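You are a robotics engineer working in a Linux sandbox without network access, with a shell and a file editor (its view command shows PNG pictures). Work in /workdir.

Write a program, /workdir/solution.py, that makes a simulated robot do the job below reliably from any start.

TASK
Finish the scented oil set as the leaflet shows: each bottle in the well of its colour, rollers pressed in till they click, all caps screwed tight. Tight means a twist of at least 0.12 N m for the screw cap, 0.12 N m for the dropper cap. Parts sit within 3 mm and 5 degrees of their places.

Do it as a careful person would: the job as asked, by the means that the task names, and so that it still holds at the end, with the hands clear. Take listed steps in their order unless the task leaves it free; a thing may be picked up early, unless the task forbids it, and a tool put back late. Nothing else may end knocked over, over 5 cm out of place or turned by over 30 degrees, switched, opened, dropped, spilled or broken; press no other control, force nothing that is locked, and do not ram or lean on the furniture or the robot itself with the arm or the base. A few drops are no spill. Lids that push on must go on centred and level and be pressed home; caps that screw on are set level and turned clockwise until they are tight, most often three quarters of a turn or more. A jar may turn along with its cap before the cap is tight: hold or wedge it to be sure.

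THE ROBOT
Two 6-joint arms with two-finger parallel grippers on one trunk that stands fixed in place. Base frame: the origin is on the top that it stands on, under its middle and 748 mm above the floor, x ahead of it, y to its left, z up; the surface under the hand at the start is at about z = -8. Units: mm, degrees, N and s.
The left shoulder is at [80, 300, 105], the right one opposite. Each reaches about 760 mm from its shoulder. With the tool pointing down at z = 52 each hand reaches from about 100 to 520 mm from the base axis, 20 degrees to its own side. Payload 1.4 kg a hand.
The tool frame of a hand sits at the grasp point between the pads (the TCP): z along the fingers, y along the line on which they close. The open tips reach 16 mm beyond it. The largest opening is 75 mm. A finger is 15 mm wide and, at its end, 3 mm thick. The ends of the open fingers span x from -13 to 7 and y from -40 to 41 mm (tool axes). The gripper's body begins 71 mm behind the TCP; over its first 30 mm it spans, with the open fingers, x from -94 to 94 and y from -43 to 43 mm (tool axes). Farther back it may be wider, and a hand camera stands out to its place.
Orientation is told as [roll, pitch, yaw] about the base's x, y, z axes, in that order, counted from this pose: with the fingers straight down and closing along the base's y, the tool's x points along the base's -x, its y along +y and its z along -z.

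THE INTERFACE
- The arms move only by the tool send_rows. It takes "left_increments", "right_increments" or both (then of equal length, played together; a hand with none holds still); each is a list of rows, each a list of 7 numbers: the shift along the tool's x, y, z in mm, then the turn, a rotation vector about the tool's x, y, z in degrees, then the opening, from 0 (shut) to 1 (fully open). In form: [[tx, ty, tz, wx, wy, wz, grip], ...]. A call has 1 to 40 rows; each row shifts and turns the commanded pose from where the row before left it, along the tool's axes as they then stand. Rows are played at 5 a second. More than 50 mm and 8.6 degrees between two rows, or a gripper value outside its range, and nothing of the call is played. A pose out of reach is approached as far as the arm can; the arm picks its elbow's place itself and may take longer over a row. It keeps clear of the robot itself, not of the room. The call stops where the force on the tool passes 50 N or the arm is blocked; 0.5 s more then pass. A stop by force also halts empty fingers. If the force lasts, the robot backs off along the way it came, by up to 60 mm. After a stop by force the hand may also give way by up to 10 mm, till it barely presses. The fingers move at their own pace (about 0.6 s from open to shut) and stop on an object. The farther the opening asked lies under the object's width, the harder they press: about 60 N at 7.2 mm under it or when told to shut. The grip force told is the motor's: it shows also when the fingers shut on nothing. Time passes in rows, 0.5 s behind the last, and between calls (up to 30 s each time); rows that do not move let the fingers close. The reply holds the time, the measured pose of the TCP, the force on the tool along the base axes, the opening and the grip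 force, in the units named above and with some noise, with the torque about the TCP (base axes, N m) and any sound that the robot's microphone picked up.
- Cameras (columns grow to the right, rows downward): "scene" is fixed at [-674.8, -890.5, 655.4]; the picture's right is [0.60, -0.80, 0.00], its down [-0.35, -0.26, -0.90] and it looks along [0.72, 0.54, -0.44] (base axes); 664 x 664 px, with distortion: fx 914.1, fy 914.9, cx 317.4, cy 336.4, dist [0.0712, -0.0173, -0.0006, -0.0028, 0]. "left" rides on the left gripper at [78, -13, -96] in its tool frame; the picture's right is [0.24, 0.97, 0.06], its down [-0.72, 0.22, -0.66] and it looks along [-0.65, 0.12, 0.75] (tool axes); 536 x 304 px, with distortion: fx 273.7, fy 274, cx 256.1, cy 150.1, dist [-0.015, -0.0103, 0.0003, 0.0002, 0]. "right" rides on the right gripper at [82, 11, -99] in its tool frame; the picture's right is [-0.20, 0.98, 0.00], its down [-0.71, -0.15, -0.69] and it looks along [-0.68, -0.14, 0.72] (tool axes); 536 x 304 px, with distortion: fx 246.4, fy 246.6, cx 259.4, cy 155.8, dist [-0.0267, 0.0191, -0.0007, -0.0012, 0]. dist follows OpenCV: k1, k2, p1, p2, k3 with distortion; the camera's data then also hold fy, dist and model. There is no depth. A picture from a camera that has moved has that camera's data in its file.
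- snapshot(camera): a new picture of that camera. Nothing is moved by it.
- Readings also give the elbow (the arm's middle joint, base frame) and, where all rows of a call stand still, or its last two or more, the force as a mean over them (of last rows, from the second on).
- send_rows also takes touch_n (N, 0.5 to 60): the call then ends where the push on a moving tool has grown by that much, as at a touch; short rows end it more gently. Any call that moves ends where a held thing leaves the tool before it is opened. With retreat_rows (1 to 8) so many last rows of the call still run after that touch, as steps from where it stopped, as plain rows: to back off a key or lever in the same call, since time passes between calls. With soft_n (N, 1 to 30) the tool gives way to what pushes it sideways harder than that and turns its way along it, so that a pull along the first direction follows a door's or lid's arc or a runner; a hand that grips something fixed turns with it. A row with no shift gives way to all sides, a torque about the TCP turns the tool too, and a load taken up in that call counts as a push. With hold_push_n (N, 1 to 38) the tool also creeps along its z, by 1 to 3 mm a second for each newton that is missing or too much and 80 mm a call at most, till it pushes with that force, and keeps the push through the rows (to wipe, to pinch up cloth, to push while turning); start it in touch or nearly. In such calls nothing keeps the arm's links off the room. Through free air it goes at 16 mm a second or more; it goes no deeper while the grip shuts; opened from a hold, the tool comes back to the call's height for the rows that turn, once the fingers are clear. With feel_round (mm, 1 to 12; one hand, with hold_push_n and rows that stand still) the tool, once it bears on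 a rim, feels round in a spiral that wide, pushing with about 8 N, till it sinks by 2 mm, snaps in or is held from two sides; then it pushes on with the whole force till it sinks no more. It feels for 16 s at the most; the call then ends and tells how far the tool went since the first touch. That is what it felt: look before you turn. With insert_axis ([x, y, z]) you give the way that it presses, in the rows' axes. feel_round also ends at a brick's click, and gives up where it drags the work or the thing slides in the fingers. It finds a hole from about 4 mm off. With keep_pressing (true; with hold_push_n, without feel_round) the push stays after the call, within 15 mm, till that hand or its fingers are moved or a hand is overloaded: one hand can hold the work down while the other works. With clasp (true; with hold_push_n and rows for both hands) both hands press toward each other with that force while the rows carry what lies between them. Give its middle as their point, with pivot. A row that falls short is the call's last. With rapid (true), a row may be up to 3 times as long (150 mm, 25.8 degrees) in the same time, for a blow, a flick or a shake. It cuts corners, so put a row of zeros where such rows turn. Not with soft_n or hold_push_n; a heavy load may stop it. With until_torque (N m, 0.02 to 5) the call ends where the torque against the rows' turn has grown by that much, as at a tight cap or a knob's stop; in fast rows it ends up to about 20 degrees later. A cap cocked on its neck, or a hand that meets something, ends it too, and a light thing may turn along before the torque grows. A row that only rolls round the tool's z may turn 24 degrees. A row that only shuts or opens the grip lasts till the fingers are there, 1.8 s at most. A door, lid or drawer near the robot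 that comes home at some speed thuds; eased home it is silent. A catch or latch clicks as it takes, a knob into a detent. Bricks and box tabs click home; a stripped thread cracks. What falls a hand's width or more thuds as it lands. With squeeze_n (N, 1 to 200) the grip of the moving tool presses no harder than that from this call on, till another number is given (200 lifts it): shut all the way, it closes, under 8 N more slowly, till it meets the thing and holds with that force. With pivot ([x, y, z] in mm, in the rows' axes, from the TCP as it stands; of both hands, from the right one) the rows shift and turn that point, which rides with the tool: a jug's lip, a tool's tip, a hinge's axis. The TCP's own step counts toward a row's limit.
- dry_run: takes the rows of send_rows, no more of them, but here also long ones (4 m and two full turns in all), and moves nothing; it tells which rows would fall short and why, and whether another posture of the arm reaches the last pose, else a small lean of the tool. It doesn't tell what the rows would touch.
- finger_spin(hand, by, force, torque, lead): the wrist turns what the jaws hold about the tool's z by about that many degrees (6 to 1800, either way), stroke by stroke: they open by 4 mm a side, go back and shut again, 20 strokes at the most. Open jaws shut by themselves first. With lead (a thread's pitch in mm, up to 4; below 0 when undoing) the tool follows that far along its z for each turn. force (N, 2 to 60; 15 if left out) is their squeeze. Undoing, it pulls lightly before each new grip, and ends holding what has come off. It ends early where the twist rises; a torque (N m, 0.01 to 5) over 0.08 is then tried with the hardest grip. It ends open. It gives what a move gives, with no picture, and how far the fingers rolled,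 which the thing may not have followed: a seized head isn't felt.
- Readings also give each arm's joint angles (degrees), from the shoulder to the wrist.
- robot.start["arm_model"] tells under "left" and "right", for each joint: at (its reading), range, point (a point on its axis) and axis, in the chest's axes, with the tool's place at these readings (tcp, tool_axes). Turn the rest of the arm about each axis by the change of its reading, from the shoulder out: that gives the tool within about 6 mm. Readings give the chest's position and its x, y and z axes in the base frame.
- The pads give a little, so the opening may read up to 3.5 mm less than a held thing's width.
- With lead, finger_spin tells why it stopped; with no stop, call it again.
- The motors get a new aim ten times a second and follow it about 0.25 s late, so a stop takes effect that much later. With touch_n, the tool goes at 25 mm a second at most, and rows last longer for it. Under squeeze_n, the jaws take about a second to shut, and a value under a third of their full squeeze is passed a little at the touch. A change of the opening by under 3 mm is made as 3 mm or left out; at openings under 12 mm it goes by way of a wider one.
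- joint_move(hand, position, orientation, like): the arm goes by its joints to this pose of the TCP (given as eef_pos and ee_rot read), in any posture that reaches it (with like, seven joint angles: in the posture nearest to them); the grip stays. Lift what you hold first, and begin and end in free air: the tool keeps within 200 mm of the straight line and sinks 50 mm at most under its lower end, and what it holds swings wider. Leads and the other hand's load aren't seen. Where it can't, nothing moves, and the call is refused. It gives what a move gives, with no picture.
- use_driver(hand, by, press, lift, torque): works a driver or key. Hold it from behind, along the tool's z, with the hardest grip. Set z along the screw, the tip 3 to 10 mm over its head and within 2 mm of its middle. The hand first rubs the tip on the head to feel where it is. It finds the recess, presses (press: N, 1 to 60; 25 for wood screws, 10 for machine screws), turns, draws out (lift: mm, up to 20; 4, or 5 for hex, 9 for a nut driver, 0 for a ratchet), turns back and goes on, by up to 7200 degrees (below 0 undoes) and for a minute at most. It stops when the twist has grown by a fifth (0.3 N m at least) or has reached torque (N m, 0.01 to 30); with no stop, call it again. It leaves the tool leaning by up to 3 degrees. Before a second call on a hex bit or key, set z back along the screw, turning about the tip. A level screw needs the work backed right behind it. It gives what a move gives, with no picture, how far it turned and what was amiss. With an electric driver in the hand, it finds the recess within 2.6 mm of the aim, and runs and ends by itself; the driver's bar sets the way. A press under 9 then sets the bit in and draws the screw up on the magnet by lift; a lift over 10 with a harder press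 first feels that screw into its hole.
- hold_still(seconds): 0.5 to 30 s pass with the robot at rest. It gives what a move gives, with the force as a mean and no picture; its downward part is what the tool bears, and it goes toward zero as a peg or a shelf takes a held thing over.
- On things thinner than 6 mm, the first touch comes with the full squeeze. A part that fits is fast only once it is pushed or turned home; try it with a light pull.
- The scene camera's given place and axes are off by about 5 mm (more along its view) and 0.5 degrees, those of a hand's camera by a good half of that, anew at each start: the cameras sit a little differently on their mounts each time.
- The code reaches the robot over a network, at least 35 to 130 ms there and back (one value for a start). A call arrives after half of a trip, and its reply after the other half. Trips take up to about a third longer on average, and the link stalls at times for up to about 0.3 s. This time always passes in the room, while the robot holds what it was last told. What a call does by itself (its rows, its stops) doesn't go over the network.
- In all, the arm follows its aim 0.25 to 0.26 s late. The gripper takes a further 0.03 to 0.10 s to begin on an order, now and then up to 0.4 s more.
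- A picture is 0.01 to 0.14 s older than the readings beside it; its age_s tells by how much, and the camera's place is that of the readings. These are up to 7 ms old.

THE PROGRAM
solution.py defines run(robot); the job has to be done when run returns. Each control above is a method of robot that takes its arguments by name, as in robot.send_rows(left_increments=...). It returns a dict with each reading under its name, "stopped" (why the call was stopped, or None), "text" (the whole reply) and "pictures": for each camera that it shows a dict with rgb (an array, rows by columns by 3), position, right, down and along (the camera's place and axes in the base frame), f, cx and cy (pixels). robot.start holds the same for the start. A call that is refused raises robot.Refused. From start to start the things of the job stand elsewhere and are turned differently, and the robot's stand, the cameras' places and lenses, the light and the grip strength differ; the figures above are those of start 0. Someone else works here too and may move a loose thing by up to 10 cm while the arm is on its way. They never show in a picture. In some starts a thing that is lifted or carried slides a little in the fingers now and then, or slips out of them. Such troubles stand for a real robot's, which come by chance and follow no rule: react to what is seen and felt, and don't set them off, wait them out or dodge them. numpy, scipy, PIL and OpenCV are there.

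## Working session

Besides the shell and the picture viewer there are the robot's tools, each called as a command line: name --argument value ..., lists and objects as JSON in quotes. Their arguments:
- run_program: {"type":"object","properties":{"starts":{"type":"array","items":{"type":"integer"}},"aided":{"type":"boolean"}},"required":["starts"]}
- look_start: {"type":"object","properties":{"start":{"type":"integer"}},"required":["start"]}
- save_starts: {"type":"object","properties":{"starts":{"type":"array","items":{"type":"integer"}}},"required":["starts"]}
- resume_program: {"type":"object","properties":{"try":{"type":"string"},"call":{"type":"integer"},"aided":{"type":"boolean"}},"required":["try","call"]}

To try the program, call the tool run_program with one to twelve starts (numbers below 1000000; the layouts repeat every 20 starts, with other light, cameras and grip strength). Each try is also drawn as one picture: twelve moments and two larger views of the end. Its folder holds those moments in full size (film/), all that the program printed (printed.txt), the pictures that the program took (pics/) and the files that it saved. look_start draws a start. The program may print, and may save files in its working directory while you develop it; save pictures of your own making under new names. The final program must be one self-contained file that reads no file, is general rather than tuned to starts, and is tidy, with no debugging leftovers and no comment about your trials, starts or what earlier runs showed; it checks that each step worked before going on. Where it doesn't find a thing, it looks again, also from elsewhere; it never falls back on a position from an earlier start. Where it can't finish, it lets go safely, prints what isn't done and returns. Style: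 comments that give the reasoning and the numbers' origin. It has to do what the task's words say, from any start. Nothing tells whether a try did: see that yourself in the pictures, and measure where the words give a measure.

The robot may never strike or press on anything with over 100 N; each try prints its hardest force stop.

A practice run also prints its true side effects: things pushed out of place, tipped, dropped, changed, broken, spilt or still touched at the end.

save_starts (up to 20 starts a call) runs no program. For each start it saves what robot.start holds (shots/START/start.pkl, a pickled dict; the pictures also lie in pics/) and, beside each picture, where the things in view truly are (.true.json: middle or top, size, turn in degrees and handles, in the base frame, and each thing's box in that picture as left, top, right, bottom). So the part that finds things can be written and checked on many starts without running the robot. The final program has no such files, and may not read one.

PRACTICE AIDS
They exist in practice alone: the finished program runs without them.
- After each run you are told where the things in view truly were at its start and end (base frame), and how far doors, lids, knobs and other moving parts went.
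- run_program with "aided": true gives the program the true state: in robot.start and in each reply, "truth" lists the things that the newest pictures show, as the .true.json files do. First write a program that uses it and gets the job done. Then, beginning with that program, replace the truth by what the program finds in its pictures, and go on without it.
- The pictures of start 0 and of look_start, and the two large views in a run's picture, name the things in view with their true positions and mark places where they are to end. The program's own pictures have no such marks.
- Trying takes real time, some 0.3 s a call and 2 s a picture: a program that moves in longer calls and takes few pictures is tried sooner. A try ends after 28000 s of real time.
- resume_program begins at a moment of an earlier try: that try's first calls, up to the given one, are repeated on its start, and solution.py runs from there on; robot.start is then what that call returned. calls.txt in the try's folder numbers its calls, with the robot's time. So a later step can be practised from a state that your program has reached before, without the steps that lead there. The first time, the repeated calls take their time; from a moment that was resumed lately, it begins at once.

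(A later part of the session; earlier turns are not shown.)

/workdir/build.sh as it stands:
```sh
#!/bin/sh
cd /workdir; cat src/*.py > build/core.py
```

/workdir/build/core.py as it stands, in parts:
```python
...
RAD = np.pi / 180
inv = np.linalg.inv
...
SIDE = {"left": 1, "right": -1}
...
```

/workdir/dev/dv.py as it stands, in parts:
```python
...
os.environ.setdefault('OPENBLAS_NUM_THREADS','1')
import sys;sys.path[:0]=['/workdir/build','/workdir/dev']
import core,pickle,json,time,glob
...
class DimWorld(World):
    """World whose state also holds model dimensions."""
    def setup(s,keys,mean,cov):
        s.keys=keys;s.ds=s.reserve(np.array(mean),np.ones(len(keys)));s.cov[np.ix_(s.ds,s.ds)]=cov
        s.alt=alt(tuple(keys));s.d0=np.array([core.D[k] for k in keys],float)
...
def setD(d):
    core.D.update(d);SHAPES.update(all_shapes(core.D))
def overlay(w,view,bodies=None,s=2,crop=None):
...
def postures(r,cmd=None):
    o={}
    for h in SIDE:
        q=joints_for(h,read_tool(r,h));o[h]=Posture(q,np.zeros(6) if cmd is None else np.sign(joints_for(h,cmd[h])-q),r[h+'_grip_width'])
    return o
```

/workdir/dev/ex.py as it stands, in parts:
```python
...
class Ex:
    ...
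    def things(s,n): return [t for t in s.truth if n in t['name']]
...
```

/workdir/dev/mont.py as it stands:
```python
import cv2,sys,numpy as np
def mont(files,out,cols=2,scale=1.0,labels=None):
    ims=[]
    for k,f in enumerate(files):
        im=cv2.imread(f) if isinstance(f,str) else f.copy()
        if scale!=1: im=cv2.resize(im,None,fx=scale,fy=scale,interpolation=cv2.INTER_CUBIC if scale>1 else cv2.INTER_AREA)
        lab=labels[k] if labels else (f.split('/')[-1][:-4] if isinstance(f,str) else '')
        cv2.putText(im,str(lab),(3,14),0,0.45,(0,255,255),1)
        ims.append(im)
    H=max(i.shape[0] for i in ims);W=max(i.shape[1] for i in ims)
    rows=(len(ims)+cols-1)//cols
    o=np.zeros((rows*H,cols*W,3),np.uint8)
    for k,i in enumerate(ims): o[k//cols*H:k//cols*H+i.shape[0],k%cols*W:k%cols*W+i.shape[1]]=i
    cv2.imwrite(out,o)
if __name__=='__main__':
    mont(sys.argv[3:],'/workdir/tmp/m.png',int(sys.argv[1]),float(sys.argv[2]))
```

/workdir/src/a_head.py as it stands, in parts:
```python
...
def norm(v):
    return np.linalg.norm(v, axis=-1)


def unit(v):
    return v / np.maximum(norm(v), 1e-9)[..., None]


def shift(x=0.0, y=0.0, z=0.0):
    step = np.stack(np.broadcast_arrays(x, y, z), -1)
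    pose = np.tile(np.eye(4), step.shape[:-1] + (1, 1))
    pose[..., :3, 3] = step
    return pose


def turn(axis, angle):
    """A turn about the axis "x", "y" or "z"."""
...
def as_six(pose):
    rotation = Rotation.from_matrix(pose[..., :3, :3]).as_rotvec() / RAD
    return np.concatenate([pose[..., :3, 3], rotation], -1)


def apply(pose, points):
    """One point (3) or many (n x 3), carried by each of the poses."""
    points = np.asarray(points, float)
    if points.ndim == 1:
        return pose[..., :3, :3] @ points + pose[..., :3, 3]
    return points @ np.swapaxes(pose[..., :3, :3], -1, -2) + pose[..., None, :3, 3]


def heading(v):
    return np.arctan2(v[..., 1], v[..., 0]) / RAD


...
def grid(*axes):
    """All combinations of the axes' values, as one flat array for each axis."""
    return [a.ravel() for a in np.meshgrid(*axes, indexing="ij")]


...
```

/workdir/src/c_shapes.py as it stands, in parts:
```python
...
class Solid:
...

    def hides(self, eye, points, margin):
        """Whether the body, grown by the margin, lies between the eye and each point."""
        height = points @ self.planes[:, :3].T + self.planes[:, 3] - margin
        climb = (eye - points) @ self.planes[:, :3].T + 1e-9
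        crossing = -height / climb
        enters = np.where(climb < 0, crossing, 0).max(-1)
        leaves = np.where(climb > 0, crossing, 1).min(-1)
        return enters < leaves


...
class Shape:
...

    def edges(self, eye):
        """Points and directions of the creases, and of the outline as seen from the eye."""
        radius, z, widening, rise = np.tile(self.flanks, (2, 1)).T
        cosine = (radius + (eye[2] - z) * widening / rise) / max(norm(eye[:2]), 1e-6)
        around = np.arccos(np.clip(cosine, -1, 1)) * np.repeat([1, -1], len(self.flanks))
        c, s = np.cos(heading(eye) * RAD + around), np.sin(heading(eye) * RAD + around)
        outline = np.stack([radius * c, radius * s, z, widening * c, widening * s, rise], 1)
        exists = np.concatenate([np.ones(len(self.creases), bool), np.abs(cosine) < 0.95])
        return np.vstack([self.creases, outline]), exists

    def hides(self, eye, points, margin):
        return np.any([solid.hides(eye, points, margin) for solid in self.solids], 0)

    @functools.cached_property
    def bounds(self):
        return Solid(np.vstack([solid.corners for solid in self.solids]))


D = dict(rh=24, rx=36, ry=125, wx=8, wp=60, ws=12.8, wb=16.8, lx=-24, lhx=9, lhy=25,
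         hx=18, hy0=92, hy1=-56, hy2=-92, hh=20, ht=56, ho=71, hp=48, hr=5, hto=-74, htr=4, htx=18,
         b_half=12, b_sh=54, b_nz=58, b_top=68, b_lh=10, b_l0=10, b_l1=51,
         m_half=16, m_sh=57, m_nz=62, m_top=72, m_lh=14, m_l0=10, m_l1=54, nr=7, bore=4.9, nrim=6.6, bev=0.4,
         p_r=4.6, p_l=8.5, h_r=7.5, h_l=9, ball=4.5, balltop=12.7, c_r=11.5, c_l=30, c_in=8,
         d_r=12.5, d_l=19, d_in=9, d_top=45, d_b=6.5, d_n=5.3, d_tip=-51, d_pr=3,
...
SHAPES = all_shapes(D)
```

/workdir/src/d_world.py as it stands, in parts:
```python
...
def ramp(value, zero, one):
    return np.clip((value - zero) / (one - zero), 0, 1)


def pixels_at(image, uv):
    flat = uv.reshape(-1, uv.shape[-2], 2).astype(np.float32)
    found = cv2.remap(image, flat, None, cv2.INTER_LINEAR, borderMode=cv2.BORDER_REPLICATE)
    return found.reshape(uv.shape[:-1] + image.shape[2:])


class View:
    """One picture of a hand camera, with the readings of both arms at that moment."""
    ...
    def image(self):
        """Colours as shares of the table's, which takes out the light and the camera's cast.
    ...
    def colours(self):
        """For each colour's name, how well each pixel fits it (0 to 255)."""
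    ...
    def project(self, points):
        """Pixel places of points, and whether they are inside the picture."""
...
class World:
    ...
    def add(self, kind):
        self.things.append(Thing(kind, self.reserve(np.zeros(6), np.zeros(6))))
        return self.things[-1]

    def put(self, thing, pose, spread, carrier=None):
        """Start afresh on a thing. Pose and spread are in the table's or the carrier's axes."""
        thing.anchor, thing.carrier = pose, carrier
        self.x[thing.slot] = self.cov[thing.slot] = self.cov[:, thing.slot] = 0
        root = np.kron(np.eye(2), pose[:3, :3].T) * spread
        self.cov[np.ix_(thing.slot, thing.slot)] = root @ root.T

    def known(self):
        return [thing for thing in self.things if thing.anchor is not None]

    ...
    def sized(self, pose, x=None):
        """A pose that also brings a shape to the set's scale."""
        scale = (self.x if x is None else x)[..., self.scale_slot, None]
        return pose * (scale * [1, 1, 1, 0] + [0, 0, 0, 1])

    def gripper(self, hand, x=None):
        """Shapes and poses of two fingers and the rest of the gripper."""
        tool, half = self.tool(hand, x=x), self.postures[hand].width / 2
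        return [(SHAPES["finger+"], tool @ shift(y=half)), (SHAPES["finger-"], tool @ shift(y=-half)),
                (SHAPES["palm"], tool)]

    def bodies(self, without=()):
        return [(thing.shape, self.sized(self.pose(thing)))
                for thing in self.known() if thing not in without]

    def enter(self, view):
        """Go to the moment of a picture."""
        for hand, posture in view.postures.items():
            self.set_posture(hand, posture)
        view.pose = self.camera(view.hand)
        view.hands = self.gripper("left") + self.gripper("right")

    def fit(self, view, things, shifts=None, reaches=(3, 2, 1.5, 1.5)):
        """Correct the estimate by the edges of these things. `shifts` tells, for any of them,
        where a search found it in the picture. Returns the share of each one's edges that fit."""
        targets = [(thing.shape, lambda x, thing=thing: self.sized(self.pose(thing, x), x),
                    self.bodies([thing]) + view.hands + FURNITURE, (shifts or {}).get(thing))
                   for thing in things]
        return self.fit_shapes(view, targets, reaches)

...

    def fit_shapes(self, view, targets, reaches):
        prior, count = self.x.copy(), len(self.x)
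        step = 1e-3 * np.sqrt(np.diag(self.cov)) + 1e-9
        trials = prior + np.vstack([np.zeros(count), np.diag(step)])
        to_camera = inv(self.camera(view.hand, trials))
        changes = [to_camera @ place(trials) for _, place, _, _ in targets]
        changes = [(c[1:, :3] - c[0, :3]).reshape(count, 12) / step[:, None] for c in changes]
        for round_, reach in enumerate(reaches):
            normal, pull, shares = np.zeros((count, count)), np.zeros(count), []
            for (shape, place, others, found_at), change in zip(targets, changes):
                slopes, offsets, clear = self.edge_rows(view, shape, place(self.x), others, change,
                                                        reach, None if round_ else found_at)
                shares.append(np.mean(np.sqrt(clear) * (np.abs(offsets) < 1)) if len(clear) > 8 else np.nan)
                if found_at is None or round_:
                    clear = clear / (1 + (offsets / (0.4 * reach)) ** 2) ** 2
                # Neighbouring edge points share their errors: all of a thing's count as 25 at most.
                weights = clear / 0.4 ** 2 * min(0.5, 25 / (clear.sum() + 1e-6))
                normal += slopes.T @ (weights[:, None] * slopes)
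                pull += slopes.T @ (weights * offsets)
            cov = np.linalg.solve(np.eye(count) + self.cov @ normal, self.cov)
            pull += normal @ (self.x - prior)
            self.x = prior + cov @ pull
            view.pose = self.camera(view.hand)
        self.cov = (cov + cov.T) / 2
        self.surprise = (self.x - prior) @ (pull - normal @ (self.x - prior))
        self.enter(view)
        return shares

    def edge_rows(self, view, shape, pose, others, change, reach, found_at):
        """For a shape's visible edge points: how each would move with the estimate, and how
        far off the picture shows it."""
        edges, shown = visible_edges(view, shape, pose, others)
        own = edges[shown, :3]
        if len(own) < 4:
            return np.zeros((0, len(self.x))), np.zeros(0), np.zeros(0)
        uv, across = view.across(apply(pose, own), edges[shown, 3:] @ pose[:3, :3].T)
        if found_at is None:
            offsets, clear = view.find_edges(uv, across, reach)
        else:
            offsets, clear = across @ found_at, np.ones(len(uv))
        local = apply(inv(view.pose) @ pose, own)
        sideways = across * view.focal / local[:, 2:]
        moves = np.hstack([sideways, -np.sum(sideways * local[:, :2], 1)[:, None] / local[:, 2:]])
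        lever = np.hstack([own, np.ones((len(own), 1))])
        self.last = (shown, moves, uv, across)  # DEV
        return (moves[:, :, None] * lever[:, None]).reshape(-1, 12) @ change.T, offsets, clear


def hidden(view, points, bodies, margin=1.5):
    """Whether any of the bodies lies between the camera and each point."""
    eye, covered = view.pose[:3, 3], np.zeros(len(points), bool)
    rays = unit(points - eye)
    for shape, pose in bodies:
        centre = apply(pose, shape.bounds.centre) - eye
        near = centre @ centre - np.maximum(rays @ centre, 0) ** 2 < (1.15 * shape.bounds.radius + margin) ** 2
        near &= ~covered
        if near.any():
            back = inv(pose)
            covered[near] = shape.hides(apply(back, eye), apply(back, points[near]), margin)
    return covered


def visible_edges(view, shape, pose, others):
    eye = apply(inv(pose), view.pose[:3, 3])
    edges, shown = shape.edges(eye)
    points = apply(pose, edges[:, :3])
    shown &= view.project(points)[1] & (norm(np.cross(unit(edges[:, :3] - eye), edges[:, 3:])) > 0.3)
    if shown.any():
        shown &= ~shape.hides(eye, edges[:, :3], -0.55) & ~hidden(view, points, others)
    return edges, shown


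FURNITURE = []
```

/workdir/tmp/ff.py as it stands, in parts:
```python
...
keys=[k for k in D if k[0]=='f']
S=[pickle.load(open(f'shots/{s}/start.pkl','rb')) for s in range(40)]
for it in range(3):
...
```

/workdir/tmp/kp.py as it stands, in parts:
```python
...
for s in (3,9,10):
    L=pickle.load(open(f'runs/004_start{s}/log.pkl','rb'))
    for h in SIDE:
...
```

View /workdir/tmp/m.png

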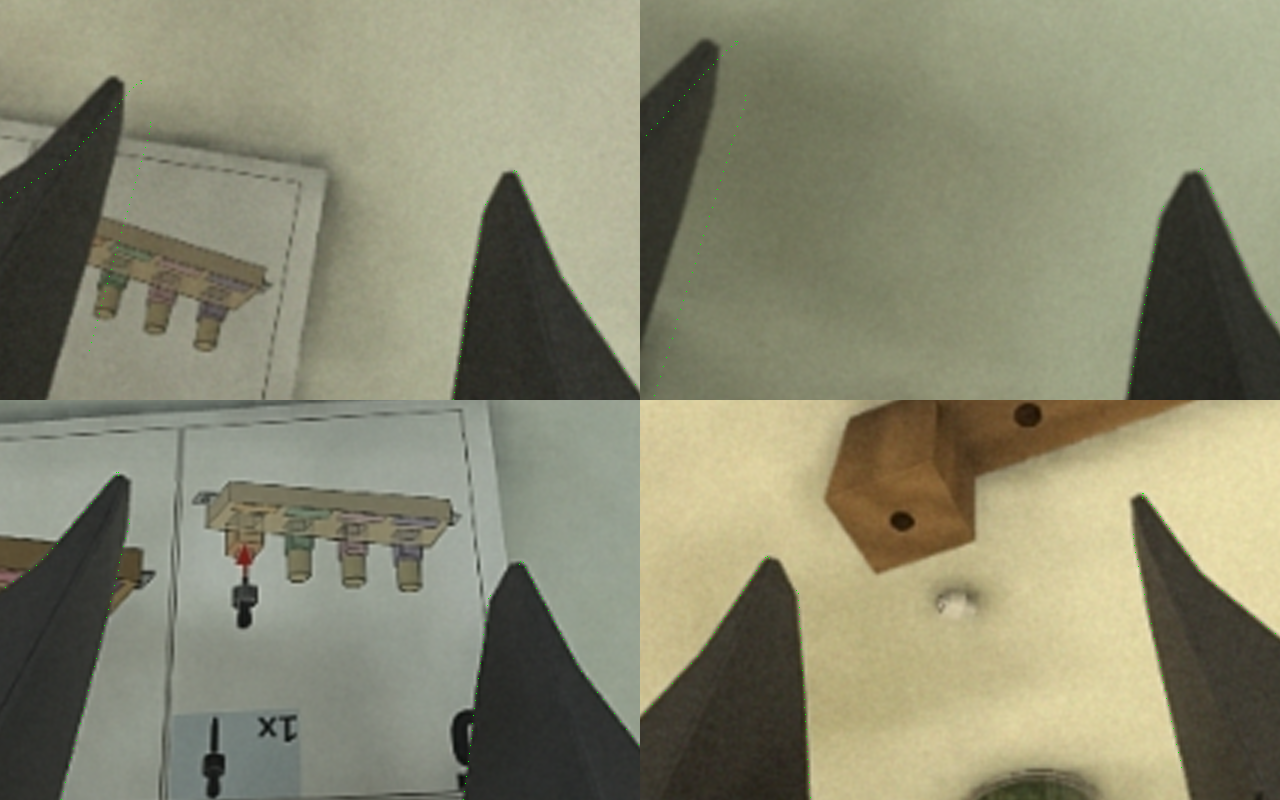

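```bash
cd /workdir; cat > dev/ed.py <<'E'
def sub(f,a,b,n=1):
    p='/workdir/src/'+f if '/' not in f else f;s=open(p).read()
    assert s.count(a)>=1,('missing',a)
    assert n==0 or s.count(a)==n,('count',s.count(a),a)
    open(p,'w').write(s.replace(a,b))
def between(f,a,b,new):
    p='/workdir/src/'+f if '/' not in f else f;s=open(p).read();i=s.index(a);j=s.index(b,i+len(a)) if b else len(s)
    open(p,'w').write(s[:i]+new+s[j:])
def setdims(d):
    import re
    p='/workdir/src/c_shapes.py';s=open(p).read()
    for k,v in d.items(): s,n=re.subn(r'(?<![\w"])%s=-?[\d.]+(?=[,)])'%k,'%s=%g'%(k,round(float(v),2)),s,count=1);assert n==1,k
    open(p,'w').write(s)
E
python3 - <<'E'
import sys;sys.path.insert(0,'/workdir/dev')
from ed import *
setdims({'fx': 7.3, 'fz': 15, 'fx0': -2.4, 'ft0': 1.7, 'ft1': 6.5, 'fz1': -12.6, 'ft2': 20.6, 'fsx': -49.5, 'fsy': 1.1, 'fy0': -1.0})
between('c_shapes.py','    def edges(','    def hides(self, eye, points, margin):\n        return np.any','''    def edges(self, eye):
        """Points and directions of the creases and of the outline as seen from the eye (or
        from each of several), and which of them exist."""
        radius, z, widening, rise = np.tile(self.flanks, (2, 1)).T
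        eye = eye[..., None, :]
        cosine = (radius + (eye[..., 2] - z) * widening / rise) / (norm(eye[..., :2]) + 1e-6)
        around = np.arccos(np.clip(cosine, -1, 1)) * np.repeat([1, -1], len(self.flanks))
        c, s = np.cos(heading(eye) * RAD + around), np.sin(heading(eye) * RAD + around)
        outline = np.broadcast_arrays(radius * c, radius * s, z, widening * c, widening * s, rise)
        creases = np.broadcast_to(self.creases, eye.shape[:-2] + self.creases.shape)
        return (np.concatenate([creases, np.stack(outline, -1)], -2),
                np.concatenate([np.ones(creases.shape[:-1], bool), np.abs(cosine) < 0.95], -1))

''')
between('d_world.py','def hidden(','FURNITURE = []','''def hidden(view, points, bodies, margin=1.5):
    """Whether any of the bodies lies between the camera and each point."""
    eye, covered = view.pose[:3, 3], np.zeros(len(points), bool)
    rays = unit(points - eye)
    for shape, pose in bodies:
        centre = apply(pose, shape.bounds.centre) - eye
        passes = centre @ centre - np.maximum(rays @ centre, 0) ** 2
        near = ~covered & (passes < (1.15 * shape.bounds.radius + margin) ** 2)
        if near.any():
            back = inv(pose)
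            covered[near] = shape.hides(apply(back, eye), apply(back, points[near]), margin)
    return covered


def in_sight(view, shape, pose, own, others, wanted=True):
    """Which of a shape's own points the picture shows, at one pose or at each of several."""
    eye, points = apply(inv(pose), view.pose[:3, 3]), apply(pose, own)
    shown = wanted & view.project(points)[1]
    if shown.any():
        shown &= ~shape.hides(eye[..., None, :], own, -0.55)
        shown[shown] = ~hidden(view, points[shown], others)
    return shown


def visible_edges(view, shape, pose, others, every=1):
    eye = apply(inv(pose), view.pose[:3, 3])
    edges, exists = shape.edges(eye)
    edges, exists = edges[..., ::every, :], exists[..., ::every]
    broadside = np.abs(np.sum(unit(edges[..., :3] - eye[..., None, :]) * edges[..., 3:], -1)) < 0.95
    return edges, in_sight(view, shape, pose, edges[..., :3], others, exists & broadside)


Match = collections.namedtuple("Match", "score pose edges colour count")


def match(views, shape, poses, others, reach, step, axes=(X, Y), every=1):
    """Try each pose, shifted along two axes, against the edges and colours of the pictures."""
    steps = step * np.arange(-round(reach / step), round(reach / step) + 1)
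    shifts = np.stack(grid(steps, steps)).astype(np.float32)
    names = ["edges", *shape.spots]
    sums = {name: np.zeros((len(poses), shifts.shape[1])) for name in names}
    counts = {name: np.zeros((len(poses), 1)) for name in names}
    for view, name in itertools.product(views, names):
        if name == "edges":
            edges, shown = visible_edges(view, shape, poses, others + view.hands, every)
            points = apply(poses, edges[..., :3])[shown]
            directions = (edges[..., 3:] @ np.swapaxes(poses[:, :3, :3], 1, 2))[shown]
            uv, across = view.across(points, directions)
            maps, layer = view.edge_maps, np.round(heading(across) / 22.5).astype(int) % 8
        else:
            shown = in_sight(view, shape, poses, shape.spots[name], others + view.hands)
            points = apply(poses, shape.spots[name])[shown]
            uv = view.project(points)[0]
            maps, layer = view.colours[name], np.zeros(len(uv), int)
        moves = np.stack([view.project(points + axis)[0] - uv for axis in axes], -1)
        u, v = (np.clip(moves[:, k].astype(np.float32) @ shifts + (uv[:, k, None] + 0.5).astype(np.float32),
                        0, view.size[k] - 1).astype(np.int32) for k in (0, 1))
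        values = maps.ravel()[(layer[:, None] * view.size[1] + v) * view.size[0] + u]
        owner = np.arange(len(poses))[:, None] == np.nonzero(shown)[0]
        sums[name] += owner.astype(np.float32) @ values / 255
        counts[name] += shown.sum(1, keepdims=True)
    edges = sums["edges"] / (counts["edges"] + 8)  # a few points can fit by chance
    colour = np.ones_like(edges)
    for name in shape.spots:
        colour *= (sums[name] + 2.4) / (counts[name] + 3)  # what is unseen counts as 0.8
    score = edges * np.sqrt(colour)
    best = np.unravel_index(score.argmax(), score.shape)
    pose = shift(*(shifts[:, best[1]] @ np.array(axes))) @ poses[best[0]]
    return Match(score[best], pose, edges[best], colour[best], counts["edges"][best[0], 0])


''')
between('d_world.py','    def fit(self','    def fit_shapes','''    def fit(self, view, found, reaches=(3, 3, 2, 1.5)):
        """Correct the estimate by the edges of things. `found` gives for each thing the pose at
        which a search saw it, or None. Returns the share of each one's edges that fit."""
        targets = [(thing.shape, lambda x, thing=thing: self.sized(self.pose(thing, x), x),
                    self.bodies([thing]) + view.hands, pose) for thing, pose in found.items()]
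        return self.fit_shapes(view, targets, reaches)

    def fit_fingers(self, view):
        """The fingers show how the camera sits on the hand."""
        self.enter(view)
        parts, view.hands, targets = self.gripper(view.hand), [], []
        for k in (0, 1):
            (shape, pose), others = parts[k], [parts[1 - k], parts[2]]
            found = match([view], shape, pose[None], others, 12, 0.5, view.pose[:3, :2].T)
            targets.append((shape, lambda x, k=k: self.gripper(view.hand, x)[k][1], others, found.pose))
        return self.fit_shapes(view, targets, (4, 4, 3, 2, 1.5))

''')
sub('d_world.py','offsets, clear = across @ found_at, np.ones(len(uv))','''offsets = np.sum(across * (view.project(apply(found_at, own))[0] - uv), 1)
            clear = np.ones(len(uv))''')
sub('d_world.py','''        return [(thing.shape, self.sized(self.pose(thing)))
                for thing in self.known() if thing not in without]''','''        return FURNITURE + [(thing.shape, self.sized(self.pose(thing)))
                            for thing in self.known() if thing not in without]''')
E
cat > src/e_find.py <<'E'
# ----------------------------------------------------------------------------------------
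# Finding things whose place isn't known yet.
# ----------------------------------------------------------------------------------------
CELL = 3.0  # mm, of the map of the table that the arms can reach
MAP = np.stack(np.meshgrid(np.arange(-90, 750, CELL), np.arange(-810, 810, CELL), [0.0],
                           indexing="ij"), -1)[:, :, 0]


def from_above(view, image, height):
    """A picture laid flat on the map, as if all that it shows were at this height."""
    uv, inside = view.project(MAP + height * Z)
    return pixels_at(image, uv).astype(np.float32), inside


def peaks(score, count, apart):
    """The places of the map's best scores."""
    size = 2 * int(apart / CELL) + 1
    rows, columns = np.nonzero((score == cv2.dilate(score, np.ones((size, size)))) & (score > 0))
    order = np.argsort(-score[rows, columns])[:count]
    return [(score[cell], MAP[cell]) for cell in zip(rows[order], columns[order])]


def rigid(pose):
    return pose / np.append(norm(pose[:3, :3].T), 1)


def variants(pose, yaws, sizes=(1.0,)):
    """A pose turned about the vertical through its origin, and resized."""
    here = shift(*pose[:3, 3])
    return np.concatenate([here @ turn("z", yaws) @ inv(here) @ pose @ np.diag([size] * 3 + [1])
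                           for size in sizes])


def find_rack(view):
    """The rack shows as four dark wells in a row, in wood, with its labels toward the robot."""
    level, inside = from_above(view, view.image.mean(2), D["rh"])
    wood = cv2.blur(from_above(view, view.colours["warm"], D["rh"])[0], (19, 19)) / 255
    around = cv2.morphologyEx(level, cv2.MORPH_CLOSE, np.ones((17, 17)))
    wells = cv2.blur(ramp(level / (around + 1e-3), 0.85, 0.6) * inside, (7, 7)) * ramp(wood, 0.2, 0.5)
    guesses = []
    for yaw, size in zip(*grid(np.arange(-60, 61, 3), np.arange(0.88, 1.15, 0.045))):
        pose = turn("z", yaw) @ np.diag([size] * 3 + [1])
        offsets = apply(pose, [(D["wx"], k * D["wp"], 0) for k in (-1.5, -0.5, 0.5, 1.5)])
        score = np.prod([np.roll(wells, -np.round(o[:2] / CELL).astype(int), (0, 1)) for o in offsets], 0)
        cell = np.unravel_index(score.argmax(), score.shape)
        guesses.append((score[cell], shift(*MAP[cell]) @ pose))
    score, pose = max(guesses, key=lambda guess: guess[0])
    if score < 0.02:
        return None
    poses = variants(pose, np.arange(-3, 3.1), np.arange(0.955, 1.05, 0.015))
    return match([view], SHAPES["rack"], poses, FURNITURE, 8, 1.0, every=3)


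E
./build.sh
cat > tmp/t1.py <<'E'
import sys;sys.path.insert(0,'dev')
from dv import *
keys='rh rx ry wx ws wb lx lhx lhy'.split()
ims=[]
for it in range(2):
  mean=np.array([D[k] for k in keys],float);cov=np.eye(len(keys))*1.0;cov[0,0]=9
  for s in (3,9,10):
    d=pickle.load(open(f'shots/{s}/start.pkl','rb'));L=pickle.load(open(f'runs/004_start{s}/log.pkl','rb'))
    w=DimWorld(d);w.setup(keys,mean,cov)
    V=[(l['tag'],View(l['h'],l['pic'],postures(l['read'],l['cmd']))) for l in L if l['h']!='scene']
    for t,v in V:
        if t=='grip' and v.postures[v.hand].width>5: w.fit_fingers(v)
    F=[];t0=time.time()
    for t,v in V:
        if t=='sweep':
            w.enter(v);m=find_rack(v)
            if m: F.append((m.score,m,v))
    print(s,time.time()-t0,[(round(m.score,2),int(m.count),m.pose[:2,3].round().tolist()) for _,m,v in F])
    _,m,v=max(F,key=lambda f:f[0]);rack=w.add('rack');w.put(rack,rigid(m.pose),[30,30,0,0,0,5]);w.enter(v);w.fit(v,{rack:m.pose})
    out=[];t0=time.time()
    for t,v in V:
        if t=='grip': continue
        w.enter(v);m=match([v],rack.shape,variants(w.sized(w.pose(rack)),np.arange(-4,4.1,1) if len(out)%40<12 else [0],(.97,1,1.03) if len(out)%40<12 else (1,)),[],30,1.5,every=3)
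        if m.score>0.4 and m.count>40: r=w.fit(v,{rack:m.pose});out.append((m.score,r[0],w.surprise))
        else: out.append((m.score,0,0))
    o=np.array(out);print(time.time()-t0,'score',np.percentile(o[:,0],[5,25,50,90]),'share',np.percentile(o[:,1],[5,10,25,50,90]),'surp',np.percentile(o[:,2],[25,50,90,100]),'scale',w.scale,as_six(w.pose(rack)))
    if it:
        for h in SIDE: print(h,*[f'{k} {w.x[i]*(100 if k=="gain" else 1)}' for k,i in w.slots[h].items() if k!='slack'])
        ims+=[overlay(w,V[k][1],s=3,crop=(w.pose(rack)[:3,3],800))[150:650] for k in (25,70)]
    mean=w.x[w.ds];cov=w.cov[np.ix_(w.ds,w.ds)]
  print({k:round(float(m),2) for k,m in zip(keys,mean)},np.sqrt(np.diag(cov)));setD(dict(zip(keys,mean)))
mont(ims[:4],'tmp/m.png',2)
E
time python3 tmp/t1.py
```

```text
3 1.758202075958252 [(np.float64(0.34), 102, [314.0, 205.0]), (np.float64(0.55), 116, [324.0, 146.0]), (np.float64(0.53), 105, [334.0, 135.0]), (np.float64(0.61), 90, [340.0, 125.0]), (np.float64(0.24), 97, [370.0, -159.0]), (np.float64(0.2), 108, [376.0, -189.0]), (np.float64(0.22), 116, [359.0, -176.0]), (np.float64(0.23), 101, [382.0, -167.0]), (np.float64(0.22), 106, [368.0, -149.0]), (np.float64(0.3), 108, [333.0, 76.0]), (np.float64(0.55), 109, [339.0, 139.0])]
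3.0728983879089355 score [0.41 0.5  0.55 0.62] share [0.   0.   0.8  0.86 0.93] surp [0.25 0.66 2.38 6.52] scale 0.9676684174338254 [324.98 125.12   0.     0.     0.    -2.51]
9 1.5068390369415283 [(np.float64(0.35), 116, [347.0, 144.0]), (np.float64(0.62), 112, [343.0, 75.0]), (np.float64(0.64), 100, [346.0, 68.0]), (np.float64(0.59), 82, [348.0, 62.0]), (np.float64(0.24), 57, [343.0, 5.0]), (np.float64(0.28), 116, [333.0, -229.0]), (np.float64(0.29), 112, [337.0, -235.0]), (np.float64(0.31), 113, [327.0, -4.0]), (np.float64(0.17), 115, [592.0, -128.0]), (np.float64(0.67), 114, [341.0, 52.0]), (np.float64(0.61), 71, [344.0, 51.0])]
2.9305500984191895 score [0.51 0.56 0.61 0.68] share [0.   0.71 0.84 0.94 0.99] surp [ 0.34  0.64  3.17 14.89] scale 1.0520486796192312 [334.51  61.72   0.     0.     0.    -9.32]
10 1.5430290699005127 [(np.float64(0.32), 115, [308.0, 145.0]), (np.float64(0.6), 112, [299.0, 94.0]), (np.float64(0.17), 101, [548.0, 79.0]), (np.float64(0.23), 56, [545.0, 73.0]), (np.float64(0.23), 116, [341.0, -166.0]), (np.float64(0.25), 116, [352.0, -173.0]), (np.float64(0.18), 98, [329.0, -134.0]), (np.float64(0.27), 70, [328.0, -182.0]), (np.float64(0.42), 101, [294.0, 33.0]), (np.float64(0.56), 106, [295.0, 83.0])]
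2.919271469116211 score [0.51 0.56 0.59 0.65] share [0.   0.83 0.91 0.94 0.99] surp [0.44 0.95 3.96 9.03] scale 0.9459822429133415 [304.39 104.77   0.     0.     0.    -0.54]
{'rh': 24.14, 'rx': 36.47, 'ry': 124.81, 'wx': 8.54, 'ws': 12.56, 'wb': 16.62, 'lx': -23.35, 'lhx': 9.04, 'lhy': 25.01} [2.11 0.02 0.03 0.02 0.01 0.02 0.02 0.01 0.02]
3 1.5105867385864258 [(np.float64(0.35), 102, [314.0, 206.0]), (np.float64(0.56), 116, [323.0, 147.0]), (np.float64(0.54), 104, [333.0, 136.0]), (np.float64(0.63), 91, [339.0, 125.0]), (np.float64(0.24), 97, [369.0, -161.0]), (np.float64(0.2), 108, [376.0, -188.0]), (np.float64(0.22), 116, [357.0, -172.0]), (np.float64(0.23), 101, [383.0, -167.0]), (np.float64(0.23), 105, [380.0, -154.0]), (np.float64(0.28), 108, [331.0, 77.0]), (np.float64(0.56), 108, [338.0, 139.0])]
2.651628255844116 score [0.41 0.53 0.57 0.64] share [0.   0.   0.8  0.87 0.94] surp [0.25 0.65 2.37 6.18] scale 0.9675169283464147 [324.92 125.13   0.     0.     0.    -2.52]
left base [ 0.86  0.9  -2.45 -0.21 -0.69  0.01] zero [ 0.08 -0.34 -0.49  1.98  0.19 -1.82] gain [-0.13 -0.04  0.12  0.12  0.07 -0.08] sag [0.1  0.08 0.07 0.37 1.02 1.1 ] play [0.11 0.05 0.01 0.02 0.02 0.05] mount [ 4.    0.98 -1.44 -0.05  0.2   0.15]
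right base [-0.46 -0.9   1.36 -0.32 -1.16  0.02] zero [ 0.08  0.07  0.37  0.31 -0.1   2.03] gain [ 0.06 -0.08 -0.14  0.12  0.22 -0.05] sag [0.1  0.06 0.05 0.34 0.77 1.1 ] play [0.14 0.06 0.01 0.   0.02 0.06] mount [-1.21 -2.21 -9.14  0.03  0.2  -0.2 ]
9 1.411731243133545 [(np.float64(0.33), 116, [347.0, 146.0]), (np.float64(0.65), 113, [343.0, 75.0]), (np.float64(0.65), 101, [346.0, 68.0]), (np.float64(0.69), 82, [348.0, 63.0]), (np.float64(0.24), 57, [339.0, 4.0]), (np.float64(0.26), 116, [333.0, -226.0]), (np.float64(0.29), 112, [337.0, -235.0]), (np.float64(0.3), 113, [326.0, -3.0]), (np.float64(0.17), 115, [594.0, -130.0]), (np.float64(0.66), 114, [341.0, 52.0]), (np.float64(0.66), 73, [344.0, 52.0])]
2.4828343391418457 score [0.56 0.6  0.65 0.72] share [0.   0.8  0.91 0.95 0.99] surp [ 0.32  0.72  1.88 12.35] scale 1.0514047447468837 [334.47  62.05   0.     0.     0.    -9.28]
left base [ 2.07  0.5  -3.33 -0.11 -1.65  0.1 ] zero [0.83 0.46 0.17 2.13 1.62 1.67] gain [ 0.2  -0.09 -0.04  0.13  0.12 -0.01] sag [0.1  0.07 0.07 0.39 0.86 1.1 ] play [0.1  0.04 0.01 0.02 0.01 0.04] mount [ 4.18  2.1   3.06 -0.03  0.21  0.14]
right base [-1.69 -0.48  0.56 -0.06 -1.5   0.05] zero [ 0.33  0.34  0.75 -0.8  -0.93 -0.47] gain [ 0.05 -0.11 -0.04  0.14  0.17 -0.04] sag [0.1  0.06 0.05 0.31 0.82 1.1 ] play [0.15 0.03 0.   0.02 0.05 0.05] mount [-2.65 -0.86 -5.6  -0.03  0.68  0.01]
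10 1.3323228359222412 [(np.float64(0.33), 115, [307.0, 147.0]), (np.float64(0.58), 112, [298.0, 94.0]), (np.float64(0.15), 109, [550.0, 75.0]), (np.float64(0.21), 55, [553.0, 73.0]), (np.float64(0.23), 116, [340.0, -166.0]), (np.float64(0.25), 116, [353.0, -172.0]), (np.float64(0.18), 96, [330.0, -134.0]), (np.float64(0.26), 71, [329.0, -174.0]), (np.float64(0.44), 101, [294.0, 33.0]), (np.float64(0.59), 108, [295.0, 83.0])]
2.518263578414917 score [0.51 0.58 0.63 0.7 ] share [0.   0.83 0.91 0.95 0.99] surp [0.44 0.86 4.1  9.05] scale 0.9459008111948655 [303.97 104.97   0.     0.     0.    -0.45]
left base [-0.73 -1.75  4.31 -0.06 -1.13 -0.02] zero [-0.23 -0.05  0.29 -1.43 -1.13  0.53] gain [-0.03 -0.08 -0.05  0.03  0.13 -0.02] sag [0.1  0.07 0.08 0.36 0.95 1.1 ] play [0.09 0.03 0.01 0.02 0.03 0.04] mount [ 1.95  4.58 -1.11 -0.4   0.24  0.24]
right base [ 0.48  1.14  4.14 -0.09 -0.76  0.02] zero [-0.19 -0.58  0.57 -1.45 -1.07 -1.68] gain [ 0.07 -0.12 -0.22  0.08  0.1  -0.04] sag [0.1  0.05 0.06 0.39 0.98 1.1 ] play [ 0.09  0.03 -0.01  0.02  0.06  0.04] mount [-2.06  0.14 -0.36 -0.08  0.26 -0.08]
{'rh': 24.76, 'rx': 36.5, 'ry': 124.82, 'wx': 8.57, 'ws': 12.54, 'wb': 16.61, 'lx': -23.32, 'lhx': 9.04, 'lhy': 25.01} [2.15 0.02 0.03 0.02 0.01 0.02 0.02 0.01 0.02]
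real	0m28.078s
user	0m27.069s
sys	0m1.079s
```

View /workdir/tmp/m.png

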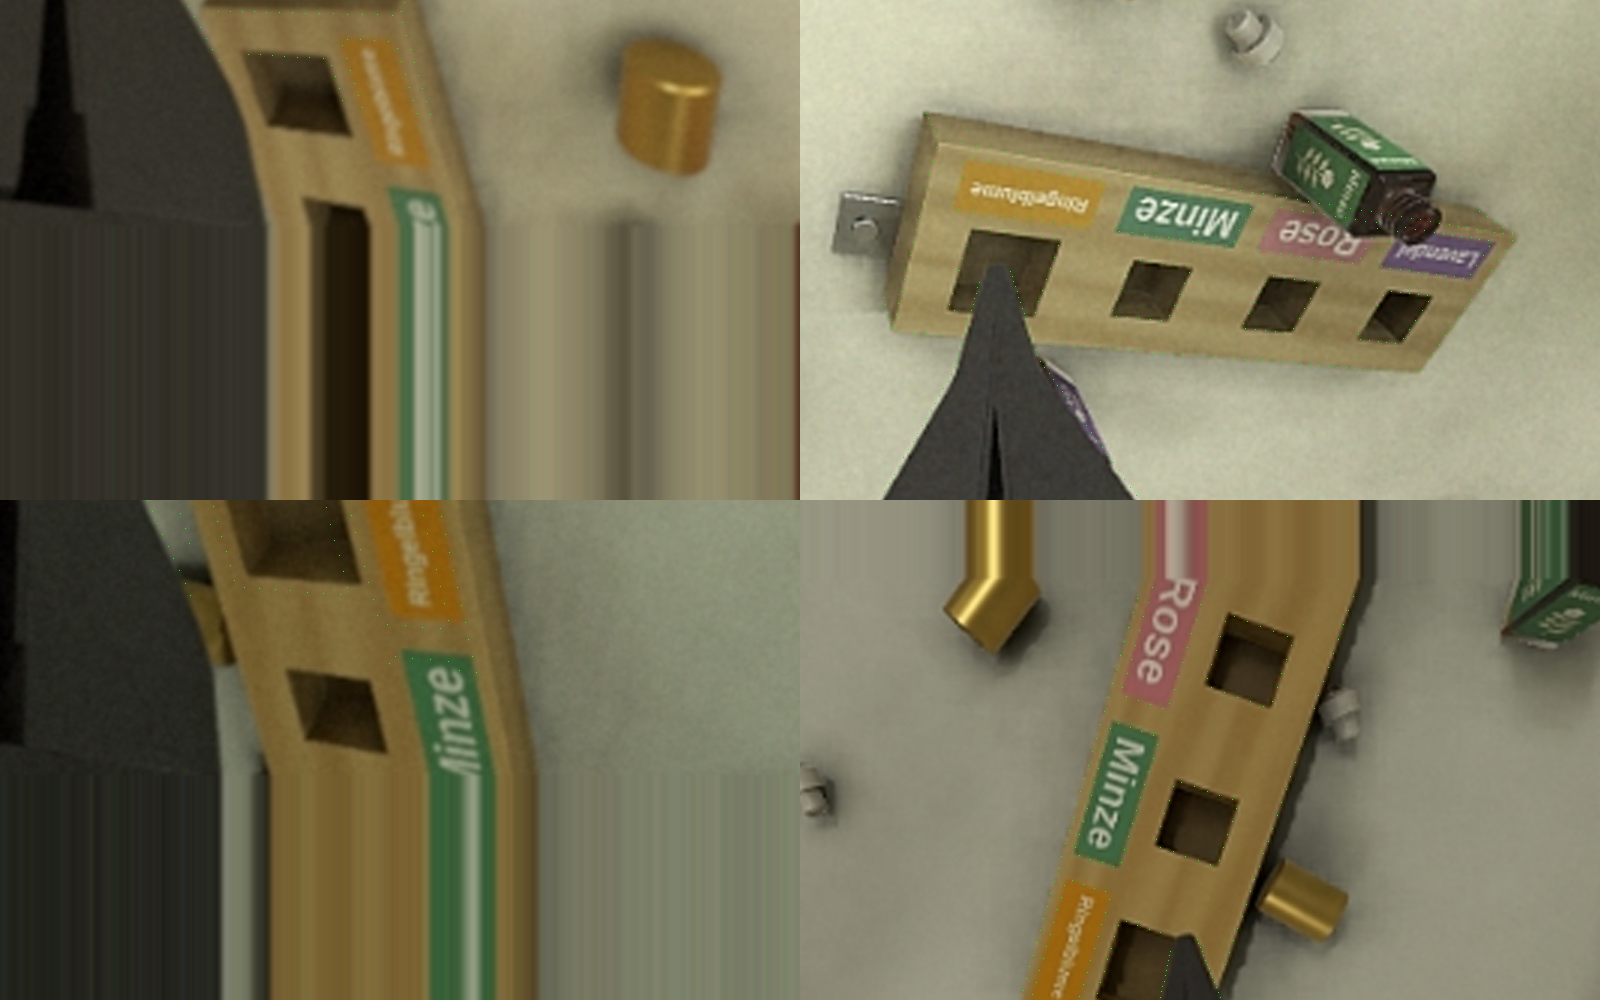

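```bash
cd /workdir; ls; ls src dev tmp runs | head -150; wc -l src/*; cat build.sh
```

```text
build
build.sh
dev
pics
runs
shots
solution.py
src
start0
tmp
dev:
__pycache__
dv.py
ed.py
ex.py
ident.py
kin.py
mont.py
sfm.py

runs:
002_start1
003_start10
004_start10
004_start3
004_start9
005_start10
006_start10
008_start10
009_start16
009_start30

src:
a_head.py
b_arm.py
c_shapes.py
d_world.py
e_find.py

tmp:
am.py
ff.py
fing.py
kp.py
m.png
ortho.py
p.py
sheet.py
sheet0.png
sheet1.png
sheet2.png
sheet3.png
sheet4.png
sv.py
t1.py
v.py
   83 src/a_head.py
  174 src/b_arm.py
  213 src/c_shapes.py
  383 src/d_world.py
   53 src/e_find.py
  906 total
#!/bin/sh
cd /workdir; cat src/*.py > build/core.py
```

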